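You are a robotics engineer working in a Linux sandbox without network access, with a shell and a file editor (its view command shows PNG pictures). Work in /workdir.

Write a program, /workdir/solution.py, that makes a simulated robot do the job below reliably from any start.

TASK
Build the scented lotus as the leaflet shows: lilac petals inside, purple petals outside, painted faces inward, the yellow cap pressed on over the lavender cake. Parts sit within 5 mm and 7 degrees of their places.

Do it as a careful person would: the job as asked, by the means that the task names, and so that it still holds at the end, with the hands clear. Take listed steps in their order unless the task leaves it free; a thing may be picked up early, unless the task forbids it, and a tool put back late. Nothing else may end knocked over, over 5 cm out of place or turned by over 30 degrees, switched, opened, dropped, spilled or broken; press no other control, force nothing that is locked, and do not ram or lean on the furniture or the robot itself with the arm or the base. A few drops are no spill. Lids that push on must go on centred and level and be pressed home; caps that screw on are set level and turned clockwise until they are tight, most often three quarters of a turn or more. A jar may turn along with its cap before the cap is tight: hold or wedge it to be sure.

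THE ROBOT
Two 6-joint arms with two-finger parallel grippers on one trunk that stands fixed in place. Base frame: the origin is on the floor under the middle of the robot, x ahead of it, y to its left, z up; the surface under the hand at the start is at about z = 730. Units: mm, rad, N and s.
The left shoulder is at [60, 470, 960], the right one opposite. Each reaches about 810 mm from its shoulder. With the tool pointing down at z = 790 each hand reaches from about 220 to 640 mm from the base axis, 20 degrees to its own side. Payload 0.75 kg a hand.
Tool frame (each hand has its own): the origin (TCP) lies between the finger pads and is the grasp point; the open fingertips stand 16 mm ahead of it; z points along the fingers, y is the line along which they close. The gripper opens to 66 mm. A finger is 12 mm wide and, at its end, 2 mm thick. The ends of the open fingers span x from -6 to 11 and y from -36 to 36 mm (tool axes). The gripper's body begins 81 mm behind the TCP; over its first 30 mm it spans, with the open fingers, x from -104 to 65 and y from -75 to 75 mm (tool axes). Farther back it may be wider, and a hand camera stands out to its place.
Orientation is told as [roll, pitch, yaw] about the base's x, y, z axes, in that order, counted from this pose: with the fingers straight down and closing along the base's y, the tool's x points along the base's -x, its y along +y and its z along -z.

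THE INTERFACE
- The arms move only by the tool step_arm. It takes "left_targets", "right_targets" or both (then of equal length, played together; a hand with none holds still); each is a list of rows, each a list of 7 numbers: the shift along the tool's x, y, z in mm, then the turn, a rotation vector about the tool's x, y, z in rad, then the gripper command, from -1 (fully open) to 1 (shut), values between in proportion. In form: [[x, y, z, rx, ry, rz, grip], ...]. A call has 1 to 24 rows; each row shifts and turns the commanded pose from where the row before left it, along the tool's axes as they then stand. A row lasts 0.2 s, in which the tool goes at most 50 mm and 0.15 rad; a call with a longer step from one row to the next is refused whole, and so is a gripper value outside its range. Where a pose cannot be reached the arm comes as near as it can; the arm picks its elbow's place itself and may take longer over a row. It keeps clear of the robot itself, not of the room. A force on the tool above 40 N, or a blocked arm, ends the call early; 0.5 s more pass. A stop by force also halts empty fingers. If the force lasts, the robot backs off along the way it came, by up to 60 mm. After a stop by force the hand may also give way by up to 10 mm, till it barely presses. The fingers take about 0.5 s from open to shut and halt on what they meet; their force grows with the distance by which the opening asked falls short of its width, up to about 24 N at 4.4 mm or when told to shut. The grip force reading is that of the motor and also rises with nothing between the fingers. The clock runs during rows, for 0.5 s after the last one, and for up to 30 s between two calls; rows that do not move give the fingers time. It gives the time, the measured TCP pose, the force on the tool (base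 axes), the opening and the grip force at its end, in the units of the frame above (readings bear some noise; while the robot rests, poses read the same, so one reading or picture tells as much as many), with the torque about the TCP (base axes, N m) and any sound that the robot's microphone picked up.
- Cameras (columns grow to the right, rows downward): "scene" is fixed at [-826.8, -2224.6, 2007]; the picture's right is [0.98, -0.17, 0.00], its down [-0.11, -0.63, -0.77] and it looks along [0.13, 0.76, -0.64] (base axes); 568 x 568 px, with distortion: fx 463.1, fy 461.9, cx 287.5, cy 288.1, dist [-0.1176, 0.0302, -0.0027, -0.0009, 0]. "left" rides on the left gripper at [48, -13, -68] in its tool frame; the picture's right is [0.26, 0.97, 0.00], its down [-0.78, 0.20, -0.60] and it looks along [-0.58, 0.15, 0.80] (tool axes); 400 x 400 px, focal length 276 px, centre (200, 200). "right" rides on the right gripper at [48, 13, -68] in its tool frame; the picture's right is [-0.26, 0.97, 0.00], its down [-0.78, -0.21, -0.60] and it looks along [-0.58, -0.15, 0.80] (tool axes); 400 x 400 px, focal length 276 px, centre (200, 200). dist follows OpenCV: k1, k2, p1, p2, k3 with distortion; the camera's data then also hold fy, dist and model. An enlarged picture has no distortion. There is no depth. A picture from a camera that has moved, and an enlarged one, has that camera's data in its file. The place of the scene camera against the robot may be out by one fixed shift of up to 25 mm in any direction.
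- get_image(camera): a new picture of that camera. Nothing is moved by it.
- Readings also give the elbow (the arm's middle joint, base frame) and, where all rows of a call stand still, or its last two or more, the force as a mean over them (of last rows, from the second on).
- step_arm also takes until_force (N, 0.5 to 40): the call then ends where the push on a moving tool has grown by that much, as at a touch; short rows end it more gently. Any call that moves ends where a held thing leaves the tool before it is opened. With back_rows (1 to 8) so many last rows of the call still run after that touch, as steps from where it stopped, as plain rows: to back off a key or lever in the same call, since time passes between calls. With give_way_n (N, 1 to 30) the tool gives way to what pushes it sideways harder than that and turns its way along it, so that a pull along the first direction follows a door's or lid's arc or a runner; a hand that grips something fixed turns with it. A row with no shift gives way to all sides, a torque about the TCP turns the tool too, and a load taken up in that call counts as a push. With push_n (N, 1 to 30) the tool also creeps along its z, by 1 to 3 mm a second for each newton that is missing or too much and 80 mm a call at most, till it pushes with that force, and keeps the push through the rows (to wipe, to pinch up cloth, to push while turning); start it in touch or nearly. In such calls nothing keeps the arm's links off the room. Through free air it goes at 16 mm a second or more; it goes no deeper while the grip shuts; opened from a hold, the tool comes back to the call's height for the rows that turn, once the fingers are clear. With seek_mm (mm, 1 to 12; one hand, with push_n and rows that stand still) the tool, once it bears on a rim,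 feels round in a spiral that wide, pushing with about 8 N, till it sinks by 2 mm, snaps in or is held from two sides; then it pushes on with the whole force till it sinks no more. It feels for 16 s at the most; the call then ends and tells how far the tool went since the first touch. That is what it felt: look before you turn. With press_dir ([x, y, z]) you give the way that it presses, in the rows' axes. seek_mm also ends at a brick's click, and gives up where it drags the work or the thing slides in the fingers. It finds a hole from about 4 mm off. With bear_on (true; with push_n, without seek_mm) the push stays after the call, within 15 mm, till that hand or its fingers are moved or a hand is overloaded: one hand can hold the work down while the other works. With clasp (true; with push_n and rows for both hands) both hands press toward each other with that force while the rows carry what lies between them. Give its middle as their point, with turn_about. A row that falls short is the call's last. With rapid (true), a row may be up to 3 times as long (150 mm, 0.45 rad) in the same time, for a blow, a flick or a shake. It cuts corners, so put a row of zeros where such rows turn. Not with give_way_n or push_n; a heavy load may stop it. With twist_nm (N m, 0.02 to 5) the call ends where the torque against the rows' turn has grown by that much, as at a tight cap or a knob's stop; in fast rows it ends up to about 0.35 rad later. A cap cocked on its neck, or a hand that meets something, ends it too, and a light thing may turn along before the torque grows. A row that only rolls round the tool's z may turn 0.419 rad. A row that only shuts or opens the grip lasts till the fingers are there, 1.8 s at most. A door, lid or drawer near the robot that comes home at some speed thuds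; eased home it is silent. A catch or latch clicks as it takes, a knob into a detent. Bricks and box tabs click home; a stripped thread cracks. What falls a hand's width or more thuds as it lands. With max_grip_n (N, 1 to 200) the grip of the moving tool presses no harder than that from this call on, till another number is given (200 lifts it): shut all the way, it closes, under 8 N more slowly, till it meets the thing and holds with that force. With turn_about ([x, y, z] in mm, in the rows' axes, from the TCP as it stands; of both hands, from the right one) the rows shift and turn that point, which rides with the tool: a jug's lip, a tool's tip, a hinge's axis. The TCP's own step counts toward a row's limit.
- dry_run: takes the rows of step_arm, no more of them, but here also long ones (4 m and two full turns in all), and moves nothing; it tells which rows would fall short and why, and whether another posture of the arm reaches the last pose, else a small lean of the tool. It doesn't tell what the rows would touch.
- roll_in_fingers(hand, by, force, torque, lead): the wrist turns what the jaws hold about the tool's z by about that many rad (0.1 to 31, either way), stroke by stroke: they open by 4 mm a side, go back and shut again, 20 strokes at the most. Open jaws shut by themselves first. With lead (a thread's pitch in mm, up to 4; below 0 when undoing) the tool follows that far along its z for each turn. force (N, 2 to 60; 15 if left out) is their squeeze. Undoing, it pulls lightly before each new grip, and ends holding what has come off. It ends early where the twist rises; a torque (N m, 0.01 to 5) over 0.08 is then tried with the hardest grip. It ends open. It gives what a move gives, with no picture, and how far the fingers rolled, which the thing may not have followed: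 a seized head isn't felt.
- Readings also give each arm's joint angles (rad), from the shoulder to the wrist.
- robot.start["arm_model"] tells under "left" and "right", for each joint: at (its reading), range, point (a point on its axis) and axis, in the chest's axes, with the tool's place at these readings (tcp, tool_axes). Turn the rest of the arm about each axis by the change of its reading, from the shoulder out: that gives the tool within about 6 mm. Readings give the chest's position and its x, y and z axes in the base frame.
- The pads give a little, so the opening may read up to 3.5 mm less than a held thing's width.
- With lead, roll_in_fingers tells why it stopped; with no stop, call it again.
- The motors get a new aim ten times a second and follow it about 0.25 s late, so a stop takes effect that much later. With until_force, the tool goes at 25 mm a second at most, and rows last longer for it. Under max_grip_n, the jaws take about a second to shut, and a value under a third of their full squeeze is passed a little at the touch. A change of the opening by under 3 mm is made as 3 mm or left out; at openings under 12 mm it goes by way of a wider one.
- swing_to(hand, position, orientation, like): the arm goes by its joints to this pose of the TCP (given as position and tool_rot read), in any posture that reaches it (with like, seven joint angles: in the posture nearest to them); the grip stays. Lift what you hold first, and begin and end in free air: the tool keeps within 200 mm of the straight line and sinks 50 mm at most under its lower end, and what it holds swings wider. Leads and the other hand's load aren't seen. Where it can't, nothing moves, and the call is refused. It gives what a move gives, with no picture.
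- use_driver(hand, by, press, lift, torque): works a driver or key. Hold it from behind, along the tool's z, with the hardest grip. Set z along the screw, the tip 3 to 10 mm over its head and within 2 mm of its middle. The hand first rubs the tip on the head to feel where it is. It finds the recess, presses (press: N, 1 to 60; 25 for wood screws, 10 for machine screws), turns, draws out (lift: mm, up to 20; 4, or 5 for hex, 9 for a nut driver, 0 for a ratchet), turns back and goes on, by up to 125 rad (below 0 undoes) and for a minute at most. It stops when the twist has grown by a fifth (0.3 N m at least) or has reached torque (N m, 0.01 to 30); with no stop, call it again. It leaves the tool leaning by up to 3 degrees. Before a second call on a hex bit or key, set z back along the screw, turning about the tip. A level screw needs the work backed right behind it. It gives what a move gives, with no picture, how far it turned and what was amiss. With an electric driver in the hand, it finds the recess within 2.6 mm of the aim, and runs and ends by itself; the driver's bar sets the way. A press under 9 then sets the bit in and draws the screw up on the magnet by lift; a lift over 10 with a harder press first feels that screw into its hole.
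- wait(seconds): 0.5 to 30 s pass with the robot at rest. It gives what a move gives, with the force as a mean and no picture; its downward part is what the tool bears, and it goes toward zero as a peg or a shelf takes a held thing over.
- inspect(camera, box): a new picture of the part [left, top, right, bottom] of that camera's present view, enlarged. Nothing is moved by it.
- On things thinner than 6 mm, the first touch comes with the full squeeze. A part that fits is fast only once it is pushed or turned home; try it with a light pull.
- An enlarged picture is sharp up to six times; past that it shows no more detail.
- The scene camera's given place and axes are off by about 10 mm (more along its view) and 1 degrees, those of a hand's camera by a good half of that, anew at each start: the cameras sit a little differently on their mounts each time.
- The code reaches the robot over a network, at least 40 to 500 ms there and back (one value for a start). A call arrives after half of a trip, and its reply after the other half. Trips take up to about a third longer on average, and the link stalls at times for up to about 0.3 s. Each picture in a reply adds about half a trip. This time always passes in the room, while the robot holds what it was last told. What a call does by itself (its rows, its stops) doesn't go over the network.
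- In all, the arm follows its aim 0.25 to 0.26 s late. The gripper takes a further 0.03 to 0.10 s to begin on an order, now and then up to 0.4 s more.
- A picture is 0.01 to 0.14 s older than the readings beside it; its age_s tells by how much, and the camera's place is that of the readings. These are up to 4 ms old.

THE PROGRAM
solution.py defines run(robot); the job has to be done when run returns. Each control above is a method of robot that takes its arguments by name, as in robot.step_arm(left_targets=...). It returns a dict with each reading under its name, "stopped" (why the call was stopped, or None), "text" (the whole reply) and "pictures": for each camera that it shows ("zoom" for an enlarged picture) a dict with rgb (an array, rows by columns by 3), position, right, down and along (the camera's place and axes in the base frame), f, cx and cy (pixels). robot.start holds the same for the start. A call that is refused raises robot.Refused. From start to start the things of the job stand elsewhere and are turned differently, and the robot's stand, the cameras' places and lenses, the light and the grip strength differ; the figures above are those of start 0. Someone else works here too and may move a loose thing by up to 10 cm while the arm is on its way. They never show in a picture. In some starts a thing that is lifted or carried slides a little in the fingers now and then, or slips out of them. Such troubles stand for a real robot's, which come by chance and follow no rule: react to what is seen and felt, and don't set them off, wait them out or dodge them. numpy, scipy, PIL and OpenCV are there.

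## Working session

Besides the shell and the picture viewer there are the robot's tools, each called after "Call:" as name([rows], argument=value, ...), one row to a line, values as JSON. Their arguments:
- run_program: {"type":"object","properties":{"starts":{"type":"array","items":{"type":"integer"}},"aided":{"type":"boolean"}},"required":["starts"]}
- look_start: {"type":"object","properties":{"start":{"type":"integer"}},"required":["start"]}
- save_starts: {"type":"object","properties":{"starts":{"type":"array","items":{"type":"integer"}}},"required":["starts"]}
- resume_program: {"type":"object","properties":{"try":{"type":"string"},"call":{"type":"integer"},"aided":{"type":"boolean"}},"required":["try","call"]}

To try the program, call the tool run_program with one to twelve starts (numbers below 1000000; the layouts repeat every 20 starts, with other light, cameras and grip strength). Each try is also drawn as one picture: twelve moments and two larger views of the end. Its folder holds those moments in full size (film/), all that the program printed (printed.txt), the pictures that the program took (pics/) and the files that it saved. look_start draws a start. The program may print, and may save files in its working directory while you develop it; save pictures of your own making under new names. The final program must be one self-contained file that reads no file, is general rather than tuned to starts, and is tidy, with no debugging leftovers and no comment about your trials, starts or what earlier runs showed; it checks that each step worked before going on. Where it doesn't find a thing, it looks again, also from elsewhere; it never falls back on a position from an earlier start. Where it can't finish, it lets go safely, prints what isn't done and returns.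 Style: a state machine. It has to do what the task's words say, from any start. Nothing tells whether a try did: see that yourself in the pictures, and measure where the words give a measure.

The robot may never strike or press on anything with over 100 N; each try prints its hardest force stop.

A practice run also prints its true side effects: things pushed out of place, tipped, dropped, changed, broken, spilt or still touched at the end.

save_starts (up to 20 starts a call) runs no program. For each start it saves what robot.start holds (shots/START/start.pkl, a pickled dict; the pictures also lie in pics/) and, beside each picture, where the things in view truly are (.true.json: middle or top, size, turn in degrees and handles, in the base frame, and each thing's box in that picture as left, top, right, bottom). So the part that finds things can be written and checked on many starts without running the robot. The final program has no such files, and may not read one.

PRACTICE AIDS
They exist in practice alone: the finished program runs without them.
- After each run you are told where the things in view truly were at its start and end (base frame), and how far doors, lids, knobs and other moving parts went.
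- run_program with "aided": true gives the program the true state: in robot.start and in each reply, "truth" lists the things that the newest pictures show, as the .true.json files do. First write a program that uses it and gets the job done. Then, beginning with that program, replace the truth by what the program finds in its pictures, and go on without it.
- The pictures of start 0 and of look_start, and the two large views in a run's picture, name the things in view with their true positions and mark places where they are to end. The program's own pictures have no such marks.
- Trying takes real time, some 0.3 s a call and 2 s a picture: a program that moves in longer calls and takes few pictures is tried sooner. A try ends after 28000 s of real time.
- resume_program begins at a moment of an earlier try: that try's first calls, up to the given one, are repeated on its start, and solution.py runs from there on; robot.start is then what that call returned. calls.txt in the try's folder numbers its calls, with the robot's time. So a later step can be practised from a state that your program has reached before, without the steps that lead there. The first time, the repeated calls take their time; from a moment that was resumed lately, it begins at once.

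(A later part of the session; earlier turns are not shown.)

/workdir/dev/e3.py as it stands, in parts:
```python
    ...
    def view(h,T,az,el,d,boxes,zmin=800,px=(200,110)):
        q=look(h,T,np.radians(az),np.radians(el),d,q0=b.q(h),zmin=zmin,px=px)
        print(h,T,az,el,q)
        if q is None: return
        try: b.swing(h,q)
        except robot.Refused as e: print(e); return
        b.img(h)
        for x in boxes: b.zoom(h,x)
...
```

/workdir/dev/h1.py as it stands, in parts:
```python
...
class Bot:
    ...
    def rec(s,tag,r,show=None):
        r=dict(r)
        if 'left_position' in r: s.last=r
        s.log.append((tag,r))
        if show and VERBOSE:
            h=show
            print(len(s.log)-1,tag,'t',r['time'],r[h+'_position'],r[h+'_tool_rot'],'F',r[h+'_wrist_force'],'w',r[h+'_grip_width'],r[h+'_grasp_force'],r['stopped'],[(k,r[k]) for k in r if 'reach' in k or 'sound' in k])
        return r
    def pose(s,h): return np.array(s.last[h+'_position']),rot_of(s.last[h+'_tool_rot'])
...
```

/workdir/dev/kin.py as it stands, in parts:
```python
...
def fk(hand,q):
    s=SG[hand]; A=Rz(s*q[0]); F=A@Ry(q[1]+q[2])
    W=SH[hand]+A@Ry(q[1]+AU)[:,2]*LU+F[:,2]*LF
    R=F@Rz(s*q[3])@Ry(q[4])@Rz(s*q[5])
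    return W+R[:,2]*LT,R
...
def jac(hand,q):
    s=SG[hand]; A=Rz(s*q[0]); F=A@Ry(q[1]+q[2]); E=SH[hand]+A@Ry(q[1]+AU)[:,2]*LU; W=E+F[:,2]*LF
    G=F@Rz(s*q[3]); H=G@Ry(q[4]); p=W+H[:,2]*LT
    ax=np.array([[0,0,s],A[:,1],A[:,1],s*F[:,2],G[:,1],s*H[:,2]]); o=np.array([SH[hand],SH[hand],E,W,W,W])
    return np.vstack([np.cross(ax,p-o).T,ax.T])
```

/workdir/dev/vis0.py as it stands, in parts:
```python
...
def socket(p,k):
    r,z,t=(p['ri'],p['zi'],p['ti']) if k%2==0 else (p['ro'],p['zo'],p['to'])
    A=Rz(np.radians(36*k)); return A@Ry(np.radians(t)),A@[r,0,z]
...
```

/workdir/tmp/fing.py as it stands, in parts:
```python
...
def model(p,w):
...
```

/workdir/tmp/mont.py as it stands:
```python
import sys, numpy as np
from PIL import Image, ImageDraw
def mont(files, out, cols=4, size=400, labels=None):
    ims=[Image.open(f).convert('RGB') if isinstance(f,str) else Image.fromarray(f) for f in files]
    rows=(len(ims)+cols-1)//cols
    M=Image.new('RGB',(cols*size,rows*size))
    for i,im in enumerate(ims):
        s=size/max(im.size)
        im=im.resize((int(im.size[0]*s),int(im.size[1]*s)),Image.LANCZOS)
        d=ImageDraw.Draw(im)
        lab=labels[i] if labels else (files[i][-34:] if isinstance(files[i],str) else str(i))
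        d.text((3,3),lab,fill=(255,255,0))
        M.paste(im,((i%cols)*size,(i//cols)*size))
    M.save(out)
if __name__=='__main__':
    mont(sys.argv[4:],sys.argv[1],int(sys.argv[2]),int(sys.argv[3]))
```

```bash
mkdir -p /workdir/src && cd /workdir/src && cat > a_geo.py <<'E'
import cv2
import numpy as np
from scipy.spatial.transform import Rotation

# ---------------------------------------------------------------- geometry

X, Y, Z = np.eye(3)
rad = np.radians


def unit(v):
    return v / (np.linalg.norm(v, axis=-1, keepdims=True) + 1e-12)


def wrap(angle, period=2 * np.pi):
    return (angle + period / 2) % period - period / 2


def heading(v):
    return np.arctan2(v[1], v[0])


def direction(azimuth, elevation=0.0):
    flat = np.cos(elevation)
    return np.array([flat * np.cos(azimuth), flat * np.sin(azimuth), np.sin(elevation)])


def rotation(vector):
    return cv2.Rodrigues(np.asarray(vector, float))[0]


def rotation_vector(R):
    return Rotation.from_matrix(R).as_rotvec()


def frame(R=np.eye(3), p=(0, 0, 0)):
    T = np.eye(4)
    T[:3, :3], T[:3, 3] = R, p
    return T


def shift(x, y, z):
    return frame(p=(x, y, z))


def turn(axis, angle):
    return frame(rotation(axis * angle))


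def inverse(T):
    return frame(T[:3, :3].T, -T[:3, :3].T @ T[:3, 3])


def apply(T, points):
    return points @ T[:3, :3].T + T[:3, 3]


def gap(A, B):
    """Shift and turn (outer axes) that take pose A to pose B."""
    return np.r_[B[:3, 3] - A[:3, 3], rotation_vector(B[:3, :3] @ A[:3, :3].T)]


def nudge(T, step):
    return frame(rotation(step[3:]) @ T[:3, :3], T[:3, 3] + step[:3])


def lifted(T, height):
    return shift(0, 0, height) @ T


def skew(v):
    return np.array([[0, -v[2], v[1]], [v[2], 0, -v[0]], [-v[1], v[0], 0]])


def nearest_rotation(columns):
    u, _, v = np.linalg.svd(np.array(columns, float).T)
    return u @ v


# -------------------------------------------------------------- kinematics

HANDS = ("left", "right")
SIDE = {"left": -1, "right": 1}
SHOULDER = {"left": np.array([60, 470, 960.0]), "right": np.array([60, -470, 960.0])}
UPPER_ARM, UPPER_BEND, FOREARM, HAND_LENGTH = 305.85, 0.196, 300.0, 199.7
JOINT_MIN = np.array([-2.95, -1.7, 0.36, -2.4, 0.22, -2.98])
JOINT_MAX = np.array([2.95, 1.17, 2.9, 2.4, 2.12, 2.98])
DOWN = turn(Y, np.pi)
MOUNT = {
    "left": frame(nearest_rotation([[.26, .97, 0], [-.78, .2, -.6], [-.58, .15, .8]]), [48, -13, -68]),
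    "right": frame(nearest_rotation([[-.26, .97, 0], [-.78, -.21, -.6], [-.58, -.15, .8]]), [48, 13, -68]),
}


def chain(hand, q):
    """Tool pose, joint axes and a point on each axis."""
    s = SIDE[hand]
    waist = rotation(Z * s * q[0])
    fore = waist @ rotation(Y * (q[1] + q[2]))
    rolled = fore @ rotation(Z * s * q[3])
    pitched = rolled @ rotation(Y * q[4])
    elbow = SHOULDER[hand] + UPPER_ARM * direction(s * q[0], np.pi / 2 - q[1] - UPPER_BEND)
    wrist = elbow + FOREARM * fore[:, 2]
    tool = frame(pitched @ rotation(Z * s * q[5]), wrist + HAND_LENGTH * pitched[:, 2])
    axes = np.array([s * Z, waist[:, 1], waist[:, 1], s * fore[:, 2], rolled[:, 1], s * pitched[:, 2]])
    return tool, axes, np.array([SHOULDER[hand], SHOULDER[hand], elbow, wrist, wrist, wrist])


def forward(hand, q):
    return chain(hand, q)[0]


def jacobian(hand, q, point):
    _, axes, origins = chain(hand, q)
    return np.vstack([np.cross(axes, point - origins).T, axes.T])


def backward(hand, T):
    """Joint angles for a tool pose, elbow up and wrist pitched down; None if it is too far."""
    s = SIDE[hand]
    wrist = T[:3, 3] - HAND_LENGTH * T[:3, 2] - SHOULDER[hand]
    c = (wrist @ wrist - UPPER_ARM ** 2 - FOREARM ** 2) / (2 * UPPER_ARM * FOREARM)
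    if abs(c) > 1:
        return None
    bend, azimuth = np.arccos(c), heading(wrist)
    lean = np.arctan2(np.hypot(*wrist[:2]), wrist[2]) - np.arctan2(FOREARM * np.sin(bend), UPPER_ARM + FOREARM * c)
    M = (rotation(Z * azimuth) @ rotation(Y * (lean + bend))).T @ T[:3, :3]
    return np.array([s * azimuth, lean - UPPER_BEND, bend + UPPER_BEND, s * heading(M[:, 2]),
                     np.arccos(np.clip(M[2, 2], -1, 1)), s * np.arctan2(M[2, 1], -M[2, 0])])


def hand_moment(hand, q):
    """Per joint: the lever of the hand's weight, in hand lengths."""
    tool, axes, _ = chain(hand, q)
    return axes @ np.cross(tool[:3, 2], -Z)


E
cat > b_vis.py <<'E'
# ------------------------------------------------------------------ vision

class View:
    """A picture with the estimated pose of its camera and a mask of the hand's own fingers."""

    def __init__(self, picture, pose):
        self.rgb = picture["rgb"].astype(np.float32)
        self.pose = pose
        self.f = picture["f"]
        self.centre = np.array([picture["cx"], picture["cy"]]) - 0.5
        r, g, b = np.moveaxis(self.rgb, 2, 0)
        channels = np.dstack([0.3 * r + 0.5 * g + 0.2 * b, 0.7 * (g - 0.5 * (r + b)), 0.4 * (r - b)])
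        self.channels = cv2.GaussianBlur(channels, (0, 0), 0.8)
        self.free = np.ones(r.shape, np.uint8)

    @property
    def eye(self):
        return self.pose[:3, 3]

    def project(self, points):
        local = (points - self.eye) @ self.pose[:3, :3]
        return local[..., :2] / np.maximum(local[..., 2:], 1.0) * self.f + self.centre

    def rays(self, pixels):
        flat = (pixels - self.centre) / self.f
        return unit(np.concatenate([flat, np.ones_like(flat[..., :1])], -1) @ self.pose[:3, :3].T)

    def hit_level(self, pixels, height):
        rays = self.rays(pixels)
        return self.eye + rays * (height - self.eye[2]) / np.minimum(rays[..., 2:], -1e-3)

    def cover(self, corners, margin=3):
        """Marks the convex body with these corners as hiding what lies behind it."""
        hull = cv2.convexHull(np.clip(self.project(corners), -2e4, 2e4).astype(np.int32))
        cv2.fillConvexPoly(self.free, hull, 0)
        cv2.polylines(self.free, [hull], True, 0, 2 * margin)

    def shows(self, points):
        return sample(self.free.astype(np.float32), self.project(points), cv2.BORDER_CONSTANT) > 0.99


def sample(image, pixels, border=cv2.BORDER_REPLICATE):
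    flat = np.clip(pixels, -1e4, 1e4).astype(np.float32).reshape(-1, 2)
    count = len(flat)
    grid = np.resize(flat, (count // 1024 + 1, 1024, 2))
    values = cv2.remap(image, grid, None, cv2.INTER_LINEAR, borderMode=border)
    return values.reshape(-1, *image.shape[2:])[:count].reshape(pixels.shape[:-1] + image.shape[2:])


# A model's edges are rows of: point, tangent, the direction of the brighter side (or zeros),
# the normals of the two faces that meet there, and the kind of edge.
RIDGE, CREASE, SUNKEN = 0, 1, 2
NONE = np.zeros(3)


def segment(a, b, count, normals=(NONE, NONE), kind=RIDGE, bright=NONE, trim=0.8):
    length = np.linalg.norm(b - a)
    along = (b - a) / length
    points = a + np.outer(trim + (np.arange(count) + 0.5) / count * (length - 2 * trim), along)
    return np.hstack([points, np.tile(np.r_[along, bright, normals[0], normals[1], kind], (count, 1))])


def circle(radius, height, first, second, kind=RIDGE, bright=(0, 0), count=48):
    """An edge round the z axis; its normals are given as (outward, upward)."""
    out = np.array([direction(a) for a in (np.arange(count) + 0.5) * 2 * np.pi / count])
    parts = [r * out + z * Z for r, z in ((radius, height), bright, first, second)]
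    return np.hstack([parts[0], np.cross(Z, out), *parts[1:], np.full((count, 1), kind)])


def moved(T, edges):
    vectors = (edges[:, :15].reshape(-1, 5, 3) @ T[:3, :3].T).reshape(-1, 15)
    vectors[:, :3] += T[:3, 3]
    return np.hstack([vectors, edges[:, 15:]])


def facing(edges, eye):
    sight = unit(eye - edges[:, :3])
    first, second = (edges[:, 9:12] * sight).sum(1), (edges[:, 12:15] * sight).sum(1)
    return edges[np.where(edges[:, 15] == CREASE, np.minimum(first, second), np.maximum(first, second)) > 0.06]


def behind_box(points, eye, pose, low, high, skip=0.3):
    """Which points the box hides from the eye."""
    back = inverse(pose)
    start = apply(back, points)
    way = apply(back, eye) - start
    length = np.linalg.norm(way, axis=1)
    way = way / length[:, None] + 1e-9
    a, b = (low - start) / way, (high - start) / way
    enter, leave = np.minimum(a, b).max(1), np.maximum(a, b).min(1)
    return (enter < leave) & (leave > skip) & (enter < length)


def image_normals(view, edges):
    """Pixels of the edge points, their tangents and normals, and which way along the normal is brighter."""
    pixels = view.project(edges[:, :3])
    tangents = (view.project(edges[:, :3] + 0.3 * edges[:, 3:6]) - pixels) / 0.3
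    normals = unit(tangents)[:, ::-1] * [-1, 1]
    side = ((view.project(edges[:, :3] + 0.3 * edges[:, 6:9]) - pixels) * normals).sum(1)
    return pixels, tangents, normals, np.sign(side.round(6))


def search_edges(view, edges, reach):
    """For each edge point the five strongest steps in the picture along its normal: offsets and strengths."""
    pixels, tangents, normals, side = image_normals(view, edges)
    stride = unit(tangents) * np.clip(0.5 * np.linalg.norm(tangents, axis=1, keepdims=True), 0.7, 3)
    across = np.arange(-reach - 2, reach + 3)[None, :, None] * normals[:, None]
    profile = sum(sample(view.channels, (pixels + k * stride)[:, None] + across) for k in (-1.5, -0.5, 0.5, 1.5)) / 4
    slope = (profile[:, 2:] - profile[:, :-2]) / 2
    strength = np.linalg.norm(slope, axis=2) * np.where(side[:, None] * slope[..., 0] < 0, 0.4, 1)
    before, here, after = strength[:, :-2], strength[:, 1:-1], strength[:, 2:]
    peak = (here > before) & (here >= after)
    offsets = np.arange(-reach, reach + 1) + peak * 0.5 * (before - after) / np.minimum(before - 2 * here + after, -1e-6)
    best = np.argsort(-here * peak, 1)[:, :5]
    return normals, np.take_along_axis(offsets, best, 1), np.take_along_axis(here * peak, best, 1)


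class Fit:
    """The pose at which a model's edges lie on those of the pictures, coarse to fine.

    'info' is the inverse covariance that the pictures give, 'match' the share of edge points found."""

    def __init__(self, views, model, guess, spread, scales, hidden=None, contrast=2.0):
        self.pose, self.info, self.match, self.count = guess, np.zeros((6, 6)), 0.0, 0
        prior = np.linalg.inv(spread) if np.ndim(spread) == 2 else np.diag(np.asarray(spread, float) ** -2)
        for scale in scales:
            groups = [self._gather(view, model, scale, hidden) for view in views]
            groups = [g for g in groups if g]
            if not groups:
                self.match = 0.0
                return
            step, pull = np.zeros(6), prior @ gap(self.pose, guess)
            for _ in range(5):
                self.info, push, found = np.zeros((6, 6)), pull.copy(), []
                for rows, offsets, strengths, sigma in groups:
                    trust = strengths ** 2 / (strengths ** 2 + contrast ** 2)
                    votes = trust * np.exp(-0.5 * ((offsets - (rows @ step)[:, None]) / sigma) ** 2)
                    total = votes.sum(1)
                    weight = total / (total + 0.15) * np.sqrt(trust.max(1))
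                    self.info += rows.T @ (rows * weight[:, None]) / (4 * sigma ** 2)
                    push += rows.T @ (weight * (votes * offsets).sum(1) / (total + 1e-12)) / (4 * sigma ** 2)
                    found.append(weight)
                step = np.linalg.solve(self.info + prior, push)
            self.pose = nudge(self.pose, step)
            self.match, self.count = np.concatenate(found).mean(), sum(map(len, found))

    def _gather(self, view, model, scale, hidden):
        edges = moved(self.pose, model.edges(apply(inverse(self.pose), view.eye)))
        usable = view.shows(edges[:, :3]) & (np.linalg.norm(np.cross(edges[:, 3:6], unit(edges[:, :3] - view.eye)), axis=1) > 0.15)
        if hidden:
            usable &= ~hidden(edges[:, :3], view.eye)
        edges = edges[usable]
        if len(edges) < 8:
            return None
        local = apply(inverse(view.pose), edges[:, :3])
        sigma = max(scale * view.f / np.median(local[:, 2]), 0.7)
        normals, offsets, strengths = search_edges(view, edges, int(2.5 * sigma + 2))
        slide = np.c_[normals, -(normals * local[:, :2]).sum(1) / local[:, 2]] * view.f / local[:, 2:] @ view.pose[:3, :3].T
        return np.c_[slide, np.cross(edges[:, :3] - self.pose[:3, 3], slide)], offsets, strengths, sigma


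E
cat > c_parts.py <<'E'
# ------------------------------------------------- shapes of hand and parts

class Fingers:
    """The fingers at a given opening, in the tool frame."""

    def __init__(self, opening):
        self.opening = opening

    def corners(self, side, back):
        """The cross-section of one finger so far behind its tip."""
        return np.array([[x, side * (self.opening / 2 + y), 16 - back]
                         for x in (-1.52 - 0.35 * back, 8.37 + 0.19 * back) for y in (0.093 * back, 1.56 + 0.45 * back)])

    def edges(self, eye):
        rows = []
        for side in (1, -1):
            tip, root = self.corners(side, 0), self.corners(side, 34)
            rows += [segment(tip[3], root[3], 20, bright=side * Y + Z), segment(tip[0], root[0], 16, bright=-side * Y),
                     segment(tip[0], tip[2], 6, bright=Z), segment(tip[2], tip[3], 2, bright=Z, trim=0.4)]
        return np.vstack(rows)

    def boxes(self, hand):
        """Boxes that enclose fingers, rail, body, bracket, camera and wrist: low and high corners."""
        y = MOUNT[hand][1, 3]
        boxes = [([-32, -75, -102], [25, 75, -76]), ([-40, -38, -175], [35, 38, -95]),
                 ([-111, -24, -140], [-35, 24, -90]), ([30, y - 15, -100], [66, y + 15, -56]),
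                 ([-35, -42, -232], [35, 42, -175])]
        for side in (1, -1):
            for near, far in ((0, 8), (8, 18), (18, 30), (30, 44), (44, 60), (60, 92)):
                corners = np.vstack([self.corners(side, near), self.corners(side, min(far, 64))])
                boxes.append((np.r_[corners.min(0)[:2], 16 - far], corners.max(0)))
        return np.array(boxes, float)


class Base:
    """The lotus base: origin in the middle of its underside, x towards an inner socket."""

    RADIUS, FLOOR, RING_TOP = 92.0, 24.7, 34.6
    HALF_SOCKET = np.array([5.87, 14.89])

    def __init__(self):
        self.sockets = [turn(Z, rad(36 * k)) @ (shift(76.95, 0, 46.42) @ turn(Y, rad(32)) if k % 2 else
                                                shift(41.81, 0, 49.0) @ turn(Y, rad(12))) for k in range(10)]
        out, up, bevel, mouth = (1, 0), (0, 1), (0.7, 0.7), (-0.8, 0.6)
        self.all_edges = np.vstack([moved(s, self._socket_edges(s)) for s in self.sockets] + [
            circle(25.28, self.RING_TOP, up, out, bright=(-1, 0)), circle(23.27, self.RING_TOP, up, mouth, bright=out),
            circle(21.29, self.RING_TOP - 2.14, mouth, mouth, bright=out), circle(25.54, self.FLOOR, out, up, CREASE, out),
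            circle(self.RADIUS, 4.5, out, out, count=140), circle(self.RADIUS, 19.34, out, bevel, count=140),
            circle(88.18, self.FLOOR, up, bevel, count=140)])

    def _socket_edges(self, socket):
        def down_to_floor(point):
            return point - Z * (apply(socket, point)[2] - self.FLOOR) / socket[2, 2]

        rows = []
        for out in (X, -X, Y, -Y):
            along, count = np.cross(Z, out), 8 if out[0] else 3
            chamfer = 0.47 * Z - 0.88 * out

            def side(half, z):
                return [np.r_[((out + k * along)[:2] * half), z] for k in (-1, 1)]

            wall = side(self.HALF_SOCKET, -4)
            feet = [down_to_floor(p) for p in wall]
            rows += [segment(*side([5.52, 14.44], 0), count, (Z, out), bright=-out, trim=1.8),
                     segment(*side([3.79, 12.81], 0), count, (Z, chamfer), bright=out),
                     segment(*side([2.31, 11.25], -2.05), count, (chamfer, chamfer), SUNKEN, out),
                     segment(*feet, count, (out, socket[2, :3]), CREASE)]
            if out[0]:
                rows += [segment(wall[0], feet[0], 7, (out, -along)), segment(wall[1], feet[1], 7, (out, along))]
        return np.vstack(rows)

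    def hides(self, points, eye, skip=0.3):
        half = self.HALF_SOCKET - 0.3
        return np.any([behind_box(points, eye, s, np.r_[-half, -45], np.r_[half, -0.3], skip) for s in self.sockets], 0)

    def edges(self, eye):
        edges = facing(self.all_edges, eye)
        return edges[~self.hides(edges[:, :3], eye, np.where(edges[:, 15] == SUNKEN, 6.0, 0.3))]


BASE = Base()


E
cat > d_rig.py <<'E'
# ------------------------------------------------------------- calibration

class Rig:
    """Estimates how the arms and cameras truly stand, from sightings of the fingers and the base.

    Per hand: six joint offsets, the sag of four joints under weight, and the camera's place on its mount."""

    SPREAD = np.r_[[0.03] * 6, [0.008] * 4, 5, 4, 6, [0.008] * 3]
    JOINT_NOISE = 0.0011

    def __init__(self, level):
        self.state = {hand: np.zeros(16) for hand in HANDS}
        self.level = self.first_level = level
        self.mounts = {}
        self.places = []
        self.sightings = []

    @staticmethod
    def _bends(hand, q):
        moment = hand_moment(hand, q)
        sag = np.diag([0, np.sin(q[1] + UPPER_BEND), np.sin(q[1] + q[2]), moment[3], moment[4], 0])
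        return np.hstack([np.eye(6), sag[:, 1:5]])

    def true_joints(self, hand, q):
        return q + self._bends(hand, q) @ self.state[hand][:10]

    def read_joints(self, hand, true):
        q = 2 * true - self.true_joints(hand, true)
        return q + true - self.true_joints(hand, q)

    def tool(self, hand, q):
        return forward(hand, self.true_joints(hand, q))

    def mount(self, hand):
        return nudge(MOUNT[hand], self.state[hand][10:])

    def base(self, index=-1):
        x, y, yaw = self.places[index]
        return shift(x, y, self.level) @ turn(Z, yaw)

    def add_mount(self, hand, mount, info):
        self.mounts[hand] = mount, info
        self.solve()

    def new_place(self, pose):
        self.places.append(np.r_[pose[:2, 3], heading(pose[:, 0])])

    def add_sighting(self, hand, q, base_in_camera, covariance):
        self.sightings.append((hand, q, len(self.places) - 1, base_in_camera, covariance))
        self.solve()

    def sighting_terms(self, hand, q, place, base_in_camera, covariance):
        """Misfit of one sighting, its change with the hand's 16 numbers, and its covariance."""
        true = self.true_joints(hand, q)
        tool = forward(hand, true)
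        camera = tool @ self.mount(hand)
        seen = camera @ base_in_camera
        by_joint = jacobian(hand, true, seen[:3, 3])
        R = tool[:3, :3]
        by_mount = np.block([[R, -skew(seen[:3, 3] - camera[:3, 3]) @ R], [np.zeros((3, 3)), R]])
        return (gap(self.base(place), seen), np.hstack([by_joint @ self._bends(hand, q), by_mount]),
                covariance + self.JOINT_NOISE ** 2 * by_joint @ by_joint.T)

    def solve(self):
        size = 33 + 3 * len(self.places)
        columns = {"left": np.arange(16), "right": np.arange(16, 32)}
        for _ in range(2):
            prior = np.r_[self.SPREAD, self.SPREAD, 10, [1e3] * (size - 33)] ** -2.0
            now = np.r_[self.state["left"], self.state["right"], self.level - self.first_level, np.zeros(size - 33)]
            info, push = np.diag(prior), -prior * now
            for hand, (mount, weight) in self.mounts.items():
                cells = columns[hand][10:]
                info[np.ix_(cells, cells)] += weight
                push[cells] += weight @ gap(self.mount(hand), mount)
            for sighting in self.sightings:
                misfit, rows, covariance = self.sighting_terms(*sighting)
                first = 33 + 3 * sighting[2]
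                cells = np.r_[columns[sighting[0]], 32, first:first + 3]
                rows = np.hstack([rows, -np.eye(6)[:, [2, 0, 1, 5]]])
                weight = np.linalg.inv(covariance)
                weight = weight / (1 + misfit @ weight @ misfit / 60 * (sighting is not self.sightings[-1]))
                info[np.ix_(cells, cells)] += rows.T @ weight @ rows
                push[cells] -= rows.T @ weight @ misfit
            step = np.linalg.solve(info, push)
            for hand in HANDS:
                self.state[hand] = self.state[hand] + step[columns[hand]]
            self.level += step[32]
            self.places = [place + step[33 + 3 * i:36 + 3 * i] for i, place in enumerate(self.places)]


E
python3 - <<'E'
import sys; sys.path.insert(0,'/workdir/dev')
import kin
exec(''.join(open(f'/workdir/src/{n}.py').read() for n in('a_geo','b_vis','c_parts','d_rig')))
q=np.array([.5,.3,1.2,.4,1.3,-1.])
for h in HANDS:
    T=forward(h,q); p,R=kin.fk(h,q); print(abs(T[:3,3]-p).max(),abs(T[:3,:3]-R).max(),abs(backward(h,T)-q).max(),abs(jacobian(h,q,p)-kin.jac(h,q)).max())
print(BASE.all_edges.shape)
import pickle; print(pickle.load(open('/workdir/tmp/fit2.pkl','rb'))[0])
E
```

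```text
0.009781847852934789 0.0 8.881784197001252e-16 0.011146356226447551
0.009781847852934789 0.0 8.881784197001252e-16 0.011146356226447551
(1772, 16)
{'ri': np.float64(41.8066517744554), 'zi': np.float64(49.0), 'ti': np.float64(12.019689292050701), 'ro': np.float64(76.95403042683772), 'zo': np.float64(46.41790027113008), 'to': np.float64(32.036277422095324), 'W0': np.float64(14.444891061129708), 'D0': np.float64(5.523691583480733), 'W1': np.float64(12.81424679966029), 'D1': np.float64(3.785536179987403), 'W2': np.float64(11.253782486410538), 'D2': np.float64(2.3084935436314757), 'c': np.float64(2.047585481385916), 'W3': np.float64(14.892557233896618), 'D3': np.float64(5.8656884534417735), 'zd': np.float64(24.665447204918614), 'zr': np.float64(34.597711595226905), 'r0': np.float64(25.279716575824416), 'r1': np.float64(23.274975800885368), 'r2': np.float64(21.292414718674046), 'cr': np.float64(2.137206497699174), 'r3': np.float64(25.541811937411502), 'zc': np.float64(19.338164265031775), 'Rt': np.float64(88.17526564168523), 'zb': np.float64(4.246934908124216)}
```

```bash
cd /workdir/src && cat > e_arm.py <<'E'
# ------------------------------------------------------------------ motion

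class Setback(Exception):
    """A step did not work; the state machine decides what to do about it."""


def box_distances(points, boxes):
    outside = np.maximum(np.maximum(boxes[:, 0] - points[:, None], points[:, None] - boxes[:, 1]), 0)
    return np.sqrt((outside ** 2).sum(2))


def box_corners(boxes):
    picks = np.array([[i, j, k] for i in (0, 1) for j in (0, 1) for k in (0, 1)])
    return boxes[:, picks, np.arange(3)]


class Arm:
    """One arm, moved in calibrated coordinates, with its friction and droop led by the command."""

    def __init__(self, cell, hand):
        self.cell, self.hand = cell, hand
        self.command = self.q
        self.grip = -1.0
        self.trim = np.zeros((2, 6))
        self.load = None

    @property
    def other(self):
        return self.cell.arms[HANDS[self.hand == "left"]]

    @property
    def q(self):
        return np.array(self.cell.reading[self.hand + "_joint angles"])[[0, 1, 3, 4, 5, 6]]

    @property
    def opening(self):
        return self.cell.reading[self.hand + "_grip_width"]

    @property
    def pose(self):
        return self.cell.rig.tool(self.hand, self.q)

    @property
    def camera(self):
        return self.pose @ self.cell.rig.mount(self.hand)

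    def joints_for(self, pose):
        true = backward(self.hand, pose)
        if true is None:
            return None
        q = self.cell.rig.read_joints(self.hand, true)
        return q if (q > JOINT_MIN).all() and (q < JOINT_MAX).all() else None

    # ----- room

    def outline(self, q):
        """Points on the hand, the forearm and what the hand holds."""
        tool, _, origins = chain(self.hand, self.cell.rig.true_joints(self.hand, q))
        corners = box_corners(Fingers(self.opening).boxes(self.hand))
        points = np.vstack([corners.reshape(-1, 3), corners.mean(1)] + ([] if self.load is None else [self.load]))
        forearm = np.linspace(origins[2], origins[3], 8)[:, None] + 30 * np.vstack([np.eye(3), -np.eye(3)])
        return np.vstack([apply(tool, points), forearm.reshape(-1, 3)])

    def room(self, ignore=(), opening=None, alone=False):
        """A function that tells how much free room the arm has at given joint angles."""
        points = self.cell.obstacles(ignore)
        neighbour = self.other.outline(self.other.q)[:0 if alone else None]
        slack = np.r_[np.zeros(len(points)), np.full(len(neighbour), 25.0)]
        points = np.vstack([points, neighbour])
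        boxes = Fingers(self.opening if opening is None else opening).boxes(self.hand)
        corners = box_corners(boxes).reshape(-1, 3)
        carried = np.zeros((0, 3)) if self.load is None else self.load

        def at(q):
            tool, _, origins = chain(self.hand, self.cell.rig.true_joints(self.hand, q))
            local = apply(inverse(tool), points)
            near = np.linalg.norm(local + 60 * Z, axis=1) < 250
            gaps = [60.0, apply(tool, np.vstack([corners, carried]))[:, 2].min() - self.cell.rig.level + 6]
            if near.any():
                gaps.append((box_distances(local[near], boxes).min(1) - slack[near]).min())
                if len(carried):
                    gaps.append((np.linalg.norm(local[near, None] - carried, axis=2).min(1) - slack[near]).min() - 4)
            link = origins[3] - origins[2]
            share = np.clip((points - origins[2]) @ link / (link @ link), 0, 1)
            gaps.append((np.linalg.norm(points - origins[2] - share[:, None] * link, axis=1) - slack).min(initial=99) - 35)
            return min(gaps)
        return at

    # ----- rows

    def _lead(self, q):
        """How far the command must lead each joint for it to move down (first row) or up."""
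        lever, upper = hand_moment(self.hand, q), np.sin(q[1] + UPPER_BEND)
        down = np.array([-2.7, -26.5 - 27 * upper, -16, -6, -4.3, -3.5]) + lever * [0, -5, 2.4, -6, -7.2, 0]
        up = np.array([2.9, 2.5 - 9 * upper, -0.5, 6, 4.5, 4]) + lever * [0, -2.5, 4, -4, -4, 0]
        return np.array([down, up]) / 1000 + self.trim

    def send(self, commands, **options):
        """Plays commanded joint angles, one a row."""
        poses = [forward(self.hand, q) for q in [self.command, *commands]]
        rows = [[*map(float, gap(np.eye(4), inverse(a) @ b)), self.grip] for a, b in zip(poses, poses[1:])]
        for first in range(0, len(rows), 24):
            reply = self.cell.call("step_arm", **{self.hand + "_targets": rows[first:first + 24]}, **options)
            if reply["stopped"] or any("out of reach" in key for key in reply):
                self.anchor()
                raise Setback(f"the {self.hand} arm was stopped: {reply['stopped'] or 'out of reach'}")
        self.command = commands[-1]

    def anchor(self):
        """Makes the commanded pose known by setting it to where the arm stands."""
        self.command = self.q + self._lead(self.q).mean(0)
        pose = forward(self.hand, self.command)
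        angles = Rotation.from_matrix((pose @ DOWN)[:3, :3]).as_euler("xyz")
        self.cell.call("swing_to", hand=self.hand, position=pose[:3, 3].tolist(), orientation=angles.tolist(),
                       like=np.insert(self.command, 2, 0).tolist())

    def follow(self, path, learn=False):
        path = [self.q, *path]
        lead, sense, commands = self.command - path[0], np.zeros(6), []
        for i, (a, b) in enumerate(zip(path, path[1:])):
            ahead = path[min(i + 4, len(path) - 1)] - path[max(0, min(i, len(path) - 5))]
            sense = np.where(np.abs(ahead) > 0.0007, np.sign(ahead), sense)
            down, up = self._lead(b)
            lead = np.where(sense > 0, up, np.where(sense < 0, down, np.clip(lead, down, up)))
            commands += [a + lead, b + lead][i > 0:]
        self.send(commands + commands[-1:])
        if learn:
            self.trim += 0.15 * np.array([sense < 0, sense > 0]) * np.clip(path[-1] - self.q, -0.01, 0.01)

    def between(self, a, b, step=36.0):
        """Joint angles from a to b, so close that the tool goes at most one step from each to the next."""
        poses = [forward(self.hand, q) for q in np.linspace(a, b, 7)]
        moves = np.array([gap(p, q) for p, q in zip(poses, poses[1:])])
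        count = int(6 * max(np.linalg.norm(moves[:, :3], axis=1).max(), 330 * np.linalg.norm(moves[:, 3:], axis=1).max()) / step) + 1
        return list(np.linspace(a, b, count + 1)[1:])

    def line(self, start, goal, step):
        """Joint angles along a straight line between two tool poses; None if part of it is out of reach."""
        move = gap(start, goal)
        count = int(max(np.linalg.norm(move[:3]), 250 * np.linalg.norm(move[3:])) / step) + 1
        path = [self.joints_for(nudge(start, move * k / count)) for k in range(1, count + 1)]
        return None if any(q is None for q in path) else path

    def slide(self, goal, step=12.0):
        path = self.line(self.pose, goal, step)
        if path is None:
            raise Setback(f"the {self.hand} arm cannot reach along its line")
        self.follow(path)

    def settle(self, goal, point=(0, 0, 0), tolerance=(1.0, 1.0, 1.5), tries=4):
        """Nudges the tool until a point that rides with it is where the goal puts it (tolerance in tool axes)."""
        target = self.joints_for(goal)
        if target is None:
            raise Setback(f"the {self.hand} arm cannot reach its goal")
        for _ in range(tries):
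            error = inverse(goal) @ self.pose
            if (np.abs(apply(error, np.array(point)) - point) < tolerance).all() and np.abs(target - self.q).max() < 0.014:
                return
            move = np.where(np.abs(target - self.q) > 0.0012, target - self.q, 0)
            self.follow(self.between(self.q, self.q + move / 2, 8) + self.between(self.q + move / 2, self.q + move, 8), True)

    def route(self, goal, ignore=()):
        """A path to the goal that keeps clear of everything known, rising on the way if it must."""
        room, start = self.room(ignore), self.q
        ends = [(self.cell.rig.tool(self.hand, q), q, room(q) - 2) for q in (start, goal)]

        def clear(q):
            tool = self.cell.rig.tool(self.hand, q)
            return room(q) >= min(22, *(free + 0.1 * np.linalg.norm(gap(tool, pose) * [1, 1, 1, 150, 150, 150]) for pose, _, free in ends))

        def raised(pose, q):
            straight = [self.joints_for(p) for p in (lifted(pose, 70), pose @ shift(0, 0, -70), lifted(pose, 150))]
            folded = [np.clip(q + np.array([0, -1, -0.2, 0, 1.2, 0]) * a, JOINT_MIN, JOINT_MAX) for a in (0.3, 0.6)]
            return [[]] + [[v] for v in straight + folded if v is not None] + [[v, folded[1]] for v in straight[:2] if v is not None]

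        options = [[start, *a, *b[::-1], goal] for a in raised(*ends[0][:2]) for b in raised(*ends[1][:2])]
        options.sort(key=lambda stops: np.abs(np.diff(stops, axis=0)).dot([3, 3, 2, 1, 1, 0.3]).sum())
        checked = {}
        for stops in options:
            for a, b in zip(stops, stops[1:]):
                key = a.tobytes() + b.tobytes()
                if key not in checked:
                    checked[key] = all(clear(q) for q in self.between(a, b, 16))
                if not checked[key]:
                    break
            else:
                return [q for a, b in zip(stops, stops[1:]) for q in self.between(a, b)]
        return None

    def go(self, goal, ignore=()):
        path = self.route(goal, ignore)
        if path is None:
            raise Setback(f"the {self.hand} arm finds no free way")
        steps = [self.q, *path]
        eased = [0.6 * steps[0] + 0.4 * steps[1], *path[:-1], 0.5 * (steps[-2] + goal), 0.15 * steps[-2] + 0.85 * goal, goal]
        self.follow(eased)

    def set_opening(self, width, **options):
        self.grip = float(np.clip(1 - width / 33.0, -1, 1))
        self.send([self.command] * 3, **options)

    # ----- looking

    def view_joints(self, target, azimuth, elevation, distance, room, pixel=(200, 115)):
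        """The easiest free posture in which the camera sees the target from the given side."""
        sight = -direction(azimuth, elevation)
        mount = self.cell.rig.mount(self.hand)
        ray = mount[:3, :3] @ unit(np.array([pixel[0] - 200, pixel[1] - 200, 276.0]))
        normal = np.cross(ray, sight)
        aimed = rotation(unit(normal) * np.arctan2(np.linalg.norm(normal), ray @ sight))
        options = []
        for roll in np.arange(0, 2 * np.pi, 0.2):
            R = rotation(sight * roll) @ aimed
            q = self.joints_for(frame(R, target - sight * distance - R @ mount[:3, 3]))
            if q is not None and q[2] > 0.5 and q[4] > 0.35:
                options.append((0.5 * abs(q[3]) + 0.25 * np.abs(q - self.q).sum() + 2 * R[2, 2], q))
        return next((q for _, q in sorted(options, key=lambda o: o[0]) if room(q) > 25), None)

    def face(self, target, sides):
        """Goes to the first of the sides (azimuth, elevation, distance) that can be had."""
        room = self.room()
        for side in sides:
            q = self.view_joints(target, *side, room)
            if q is not None and self.route(q) is not None:
                self.go(q)
                return True
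        return False

    def view(self, picture):
        view = View(picture, self.camera)
        fingers, tool = Fingers(self.opening), self.pose
        for side in (1, -1):
            view.cover(apply(tool, np.vstack([fingers.corners(side, 0), fingers.corners(side, 62)])), int(1 + view.f / 140))
        return view

    def look(self):
        return self.view(self.cell.robot.get_image(camera=self.hand)["pictures"][self.hand])

    def zoom(self, points, margin=12):
        """An enlarged view of the points."""
        local = apply(inverse(self.camera), points)
        pixels = np.clip(local[:, :2] / np.maximum(local[:, 2:], 1) * 276 + 200, 0, 400)
        size = int(np.clip(np.ptp(pixels, axis=0).max() + 2 * margin, 67, 400))
        corner = np.clip((pixels.min(0) + pixels.max(0) - size) / 2, 0, 400 - size).astype(int)
        box = [*corner.tolist(), *(corner + size).tolist()]
        return self.view(self.cell.robot.inspect(camera=self.hand, box=box)["pictures"]["zoom"])


E
cat > f_cell.py <<'E'
# -------------------------------------------------------- the robot's world

class Cell:
    """The link to the robot, the calibration and what is known of the things."""

    def __init__(self, robot):
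        self.robot, self.reading = robot, robot.start
        self.rig = Rig(TABLE + 9)
        self.things = {}
        self.arms = {hand: Arm(self, hand) for hand in HANDS}

    def call(self, control, **arguments):
        try:
            self.reading = getattr(self.robot, control)(**arguments)
        except self.robot.Refused as refusal:
            raise Setback(f"{control} was refused: {refusal}")
        return self.reading

    def obstacles(self, ignore=()):
        return np.vstack([np.zeros((0, 3))] + [points for name, points in self.things.items() if name not in ignore])


TABLE = 730.0


def calibrate_mount(arm, picture):
    """Finds the camera's true place on the hand from the fingers in its picture."""
    view, fingers = View(picture, MOUNT[arm.hand]), Fingers(arm.opening)
    edges = fingers.edges(None)
    _, _, normals, side = image_normals(view, edges)
    outward = 3 * normals * side[:, None]
    shifts = np.mgrid[-18:19, -12:13, -18:19:2].reshape(3, -1).T
    pixels = view.project(edges[None, ::2, :3] + shifts[:, None])
    shade = cv2.GaussianBlur(np.log(view.channels[..., 0] + 15), (0, 0), 1.0)
    score = np.clip(sample(shade, pixels + outward[::2]) - sample(shade, pixels - outward[::2]), -0.3, 0.5).mean(1)
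    fit = Fit([view], fingers, shift(*shifts[score.argmax()]), [6] * 3 + [0.008] * 3, [1, 0.7, 0.5, 0.3, 0.2])
    if fit.match < 0.6:
        return False
    mount = inverse(fit.pose) @ MOUNT[arm.hand]
    carry = np.block([[np.eye(3), skew(mount[:3, 3])], [np.zeros((3, 3)), np.eye(3)]])
    covariance = np.linalg.inv(fit.info + 1e-6 * np.eye(6)) + np.diag([0.15] * 3 + [0.002] * 3) ** 2
    arm.cell.rig.add_mount(arm.hand, mount, carry.T @ np.linalg.inv(covariance) @ carry)
    return True


def greenness(view):
    r, g, b = np.moveaxis(cv2.GaussianBlur(view.rgb, (0, 0), 1.2), 2, 0) + 4
    return np.clip((g / np.maximum(r, b) - 1.08) / 0.12, 0, 1)


def spot_base(views, level):
    """The middle of a green disc of the base's size, and how well it shows."""
    grid = np.mgrid[100:900:5, -500:500:5].transpose(1, 2, 0)
    points = np.dstack([grid, np.full(grid.shape[:2], level + BASE.FLOOR)])
    votes = sum(view.shows(points) * (2 * sample(greenness(view), view.project(points)) - 1) for view in views)
    radius = 5 * np.hypot(*np.mgrid[-25:26, -25:26])
    kernel = np.where(radius < BASE.RADIUS, 1.0, -0.5 * (radius < 125)) / (radius < BASE.RADIUS).sum()
    score = cv2.filter2D(np.clip(votes, -1, 1), -1, kernel, borderType=cv2.BORDER_CONSTANT)
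    score -= cv2.filter2D(np.clip(votes, -1, 0), -1, np.minimum(kernel, 0), borderType=cv2.BORDER_CONSTANT) * 0.7
    best = np.unravel_index(score.argmax(), score.shape)
    return np.r_[grid[best], level], score[best]


def base_outline(pose):
    return apply(pose, np.vstack([circle(BASE.RADIUS, z, (0, 0), (0, 0), count=12)[:, :3] for z in (0, 45)]))


def about_eye(view, pose, slide, swing):
    """Covariance of a thing's seeming pose when the camera's own place and aim are unsure."""
    carry = np.block([[np.eye(3), -skew(pose[:3, 3] - view.eye)], [np.zeros((3, 3)), np.eye(3)]])
    return carry @ np.diag([slide ** 2] * 3 + [swing ** 2] * 3) @ carry.T


def search_base(view, level, hidden=None):
    """The base's pose in one picture, with nothing known beforehand."""
    centre, score = spot_base([view], level)
    if score < 0.35:
        return None
    spread = about_eye(view, shift(*centre), 15, 0.05) + np.diag([0, 0, 0, 0, 0, 0.01])
    fits = [Fit([view], BASE, shift(*centre) @ turn(Z, rad(a)), spread, [7, 5, 4, 3, 2, 1.5, 1], hidden) for a in range(0, 72, 12)]
    return max(fits, key=lambda fit: fit.match)


def record_base(arm, view, fit, moved_since):
    rig = arm.cell.rig
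    if moved_since:
        rig.new_place(fit.pose)
    covariance = np.linalg.inv(fit.info + 1e-6 * np.eye(6)) + np.diag([0.2] * 3 + [0.0015] * 3) ** 2
    rig.add_sighting(arm.hand, arm.q, inverse(view.pose) @ fit.pose, covariance)


E
cat > x_dbg.py <<'E'
import pickle as _pk, time as _tm
class Recorder:
    def __init__(s,r): s.r=r; s.start=r.start; s.Refused=r.Refused; s.log=[('start',{},s.strip(r.start))]
    def strip(s,x):
        x=dict(x)
        if 'pictures' in x: x['pictures']={k:{a:b for a,b in v.items() if a!='rgb'} for k,v in x['pictures'].items()}
        return x
    def __getattr__(s,n):
        def f(**k):
            try: x=getattr(s.r,n)(**k)
            except s.Refused as e: s.log.append((n,k,{'refused':str(e)})); raise
            s.log.append((n,k,s.strip(x))); return x
        return f
NOTES=[]
def note(rec,*a): NOTES.append((len(rec.log)-1,)+a)
np.set_printoptions(precision=2,suppress=True,linewidth=200)
E
cat > /workdir/tmp/lib.py <<'E'
import pickle,sys,glob,json,os
sys.path.insert(0,'/workdir/tmp')
from mont import mont
for n in sorted(glob.glob('/workdir/src/[a-w]_*.py')): exec(compile(open(n).read(),n,'exec'))
np.set_printoptions(precision=2,suppress=True,linewidth=200)
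def load(run):
    L=pickle.load(open(f'/workdir/runs/{run}/log.pkl','rb'))
    return L
def pic(run,L,i,cam=None):
    P=L[i][2]['pictures']; cam=cam or list(P)[0]; P=dict(P[cam])
    P['rgb']=cv2.imread(f'/workdir/runs/{run}/pics/{i:03d}_{cam}.png')[...,::-1].copy(); return P
def draw(view,items,z=2,gain=1.3):
    im=cv2.resize(np.clip(view.rgb*gain,0,255).astype(np.uint8),None,fx=z,fy=z,interpolation=cv2.INTER_CUBIC)
    for k,(model,pose) in enumerate(items):
        P=apply(pose,model if isinstance(model,np.ndarray) else model.edges(apply(inverse(pose),view.eye))[:,:3])
        for u in (view.project(P)+.5)*z-.5:
            if abs(u).max()<5000: cv2.circle(im,tuple((u*16).astype(int)),20,[(255,0,0),(0,255,255),(255,255,0)][k%3],-1,cv2.LINE_AA,4)
    return im
class FakeRobot:
    class Refused(Exception): pass
    def __init__(s,start): s.start=start
def truths(s):
    out={}
    for f in glob.glob(f'/workdir/shots/{s}/pics/*.true.json'):
        d=json.load(open(f)); d=d if isinstance(d,list) else d.get('things',d)
        for x in d: out[(x['name'],tuple(x.get('centre',x.get('top',()))))]=x
    return list(out.values())
E
cat > /workdir/tmp/t.py <<'E'
exec(open('/workdir/tmp/lib.py').read())
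import time
for s in range(20):
    S=pickle.load(open(f'/workdir/shots/{s}/start.pkl','rb')); c=Cell(FakeRobot(S)); t=time.time()
    ok=[calibrate_mount(a,S['pictures'][h]) for h,a in c.arms.items()]
    V=[a.view(S['pictures'][h]) for h,a in c.arms.items()]
    T=truths(s); g=lambda n:[np.round(x['centre']).astype(int).tolist() for x in T if n in x['name']]
    b=np.array(g('lotus base')[0]); r=[spot_base(v,739) for v in ([V[0]],[V[1]],V)]
    print(s,ok,b[:2],[((p-b)[:2].astype(int).tolist(),round(sc,2)) for p,sc in r],'cup',g('cup'),'cake',g('cake'),'cap',g('cap'),round(time.time()-t,1))
E
cd /workdir; python3 tmp/t.py
```

```text
0 [True, True] [465  30] [([-15, 15], np.float32(0.68)), ([0, -10], np.float32(0.74)), ([0, -10], np.float32(0.96))] cup [[455, 189, 752]] cake [[514, 219, 754]] cap [[329, -321, 754]] 0.2
1 [True, True] [465  30] [([-5, 5], np.float32(0.05)), ([0, -25], np.float32(0.77)), ([0, -25], np.float32(0.76))] cup [[314, 340, 752]] cake [[349, 220, 754]] cap [[465, -132, 754]] 0.2
2 [True, True] [515  80] [([150, 80], np.float32(0.02)), ([0, 10], np.float32(0.41)), ([0, 10], np.float32(0.42))] cup [[506, 282, 752]] cake [[584, 333, 754]] cap [[472, -75, 754]] 0.1
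3 [True, True] [465  30] [([-15, 5], np.float32(0.4)), ([-10, -5], np.float32(0.62)), ([-10, -5], np.float32(0.77))] cup [[288, 85, 752]] cake [[363, 182, 754]] cap [[575, -206, 754]] 0.1
4 [True, True] [465  30] [([-45, 0], np.float32(0.46)), ([0, 5], np.float32(0.49)), ([-5, 10], np.float32(0.64))] cup [[394, 392, 752]] cake [[509, 197, 754]] cap [[460, -181, 754]] 0.1
5 [True, False] [465  80] [([-10, 10], np.float32(0.9)), ([-15, 5], np.float32(0.5)), ([-10, 10], np.float32(0.91))] cup [[596, 365, 752]] cake [[446, 266, 754]] cap [[382, -109, 754]] 0.1
6 [True, True] [565  30] [([45, 120], np.float32(0.03)), ([10, 10], np.float32(0.82)), ([10, 10], np.float32(0.82))] cup [[518, 260, 752]] cake [[654, 215, 754]] cap [[562, 186, 754]] 0.1
7 [True, True] [465  80] [([0, 15], np.float32(0.52)), ([-20, -5], np.float32(0.74)), ([-20, -5], np.float32(0.97))] cup [[329, 434, 752]] cake [[593, 223, 754]] cap [[550, -208, 754]] 0.1
8 [True, True] [465  30] [([0, 10], np.float32(0.08)), ([5, -10], np.float32(0.67)), ([5, -10], np.float32(0.65))] cup [[361, 367, 752]] cake [[593, 341, 754]] cap [[295, 4, 754]] 0.1
9 [True, True] [515  30] [([175, 120], np.float32(0.02)), ([-10, -10], np.float32(0.63)), ([-10, -10], np.float32(0.63))] cup [[399, 386, 752]] cake [[495, 474, 745]] cap [[450, -136, 754]] 0.1
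10 [True, True] [465  30] [([-10, 20], np.float32(0.58)), ([-5, -5], np.float32(0.7)), ([-5, 0], np.float32(0.86))] cup [[351, 226, 752]] cake [[317, 29, 754]] cap [[563, -154, 754]] 0.1
11 [True, True] [515  80] [([-15, 20], np.float32(0.38)), ([0, -5], np.float32(0.33)), ([-5, -5], np.float32(0.51))] cup [[347, 142, 752]] cake [[419, 289, 754]] cap [[582, -189, 754]] 0.1
12 [True, True] [465  30] [([5, 25], np.float32(0.06)), ([-5, -25], np.float32(0.9)), ([-5, -25], np.float32(0.89))] cup [[485, 452, 749]] cake [[498, 228, 754]] cap [[449, -197, 754]] 0.1
13 [True, True] [465  30] [([0, 15], np.float32(0.55)), ([5, -20], np.float32(0.77)), ([5, -15], np.float32(0.95))] cup [[522, 252, 752]] cake [[304, -32, 754]] cap [[403, -139, 754]] 0.1
14 [True, True] [565  30] [([20, 55], np.float32(0.03)), ([15, -10], np.float32(0.71)), ([15, -10], np.float32(0.71))] cup [[525, 261, 752]] cake [[730, 375, 745]] cap [[589, -140, 754]] 0.1
15 [True, True] [465  30] [([-5, 20], np.float32(0.52)), ([5, 0], np.float32(0.79)), ([5, 0], np.float32(0.99))] cup [[581, 316, 752]] cake [[504, 431, 754]] cap [[477, -169, 754]] 0.2
16 [True, True] [465  30] [([-5, 20], np.float32(0.7)), ([10, 5], np.float32(0.18)), ([-5, 15], np.float32(0.72))] cup [[353, -134, 752]] cake [[539, 278, 754]] cap [[362, -347, 754]] 0.1
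17 [True, True] [515 130] [([15, 10], np.float32(0.37)), ([0, 0], np.float32(0.29)), ([15, 5], np.float32(0.58))] cup [] cake [[588, 440, 754]] cap [[313, -8, 754]] 0.1
18 [True, True] [465  30] [([155, 110], np.float32(0.03)), ([-10, 0], np.float32(0.92)), ([-10, 0], np.float32(0.93))] cup [[362, 400, 752]] cake [[556, 298, 754]] cap [[371, -134, 754]] 0.1
19 [True, True] [465  30] [([-15, 10], np.float32(0.29)), ([5, -10], np.float32(0.78)), ([5, -10], np.float32(0.77))] cup [[517, 263, 752]] cake [] cap [[563, -192, 754]] 0.1
```

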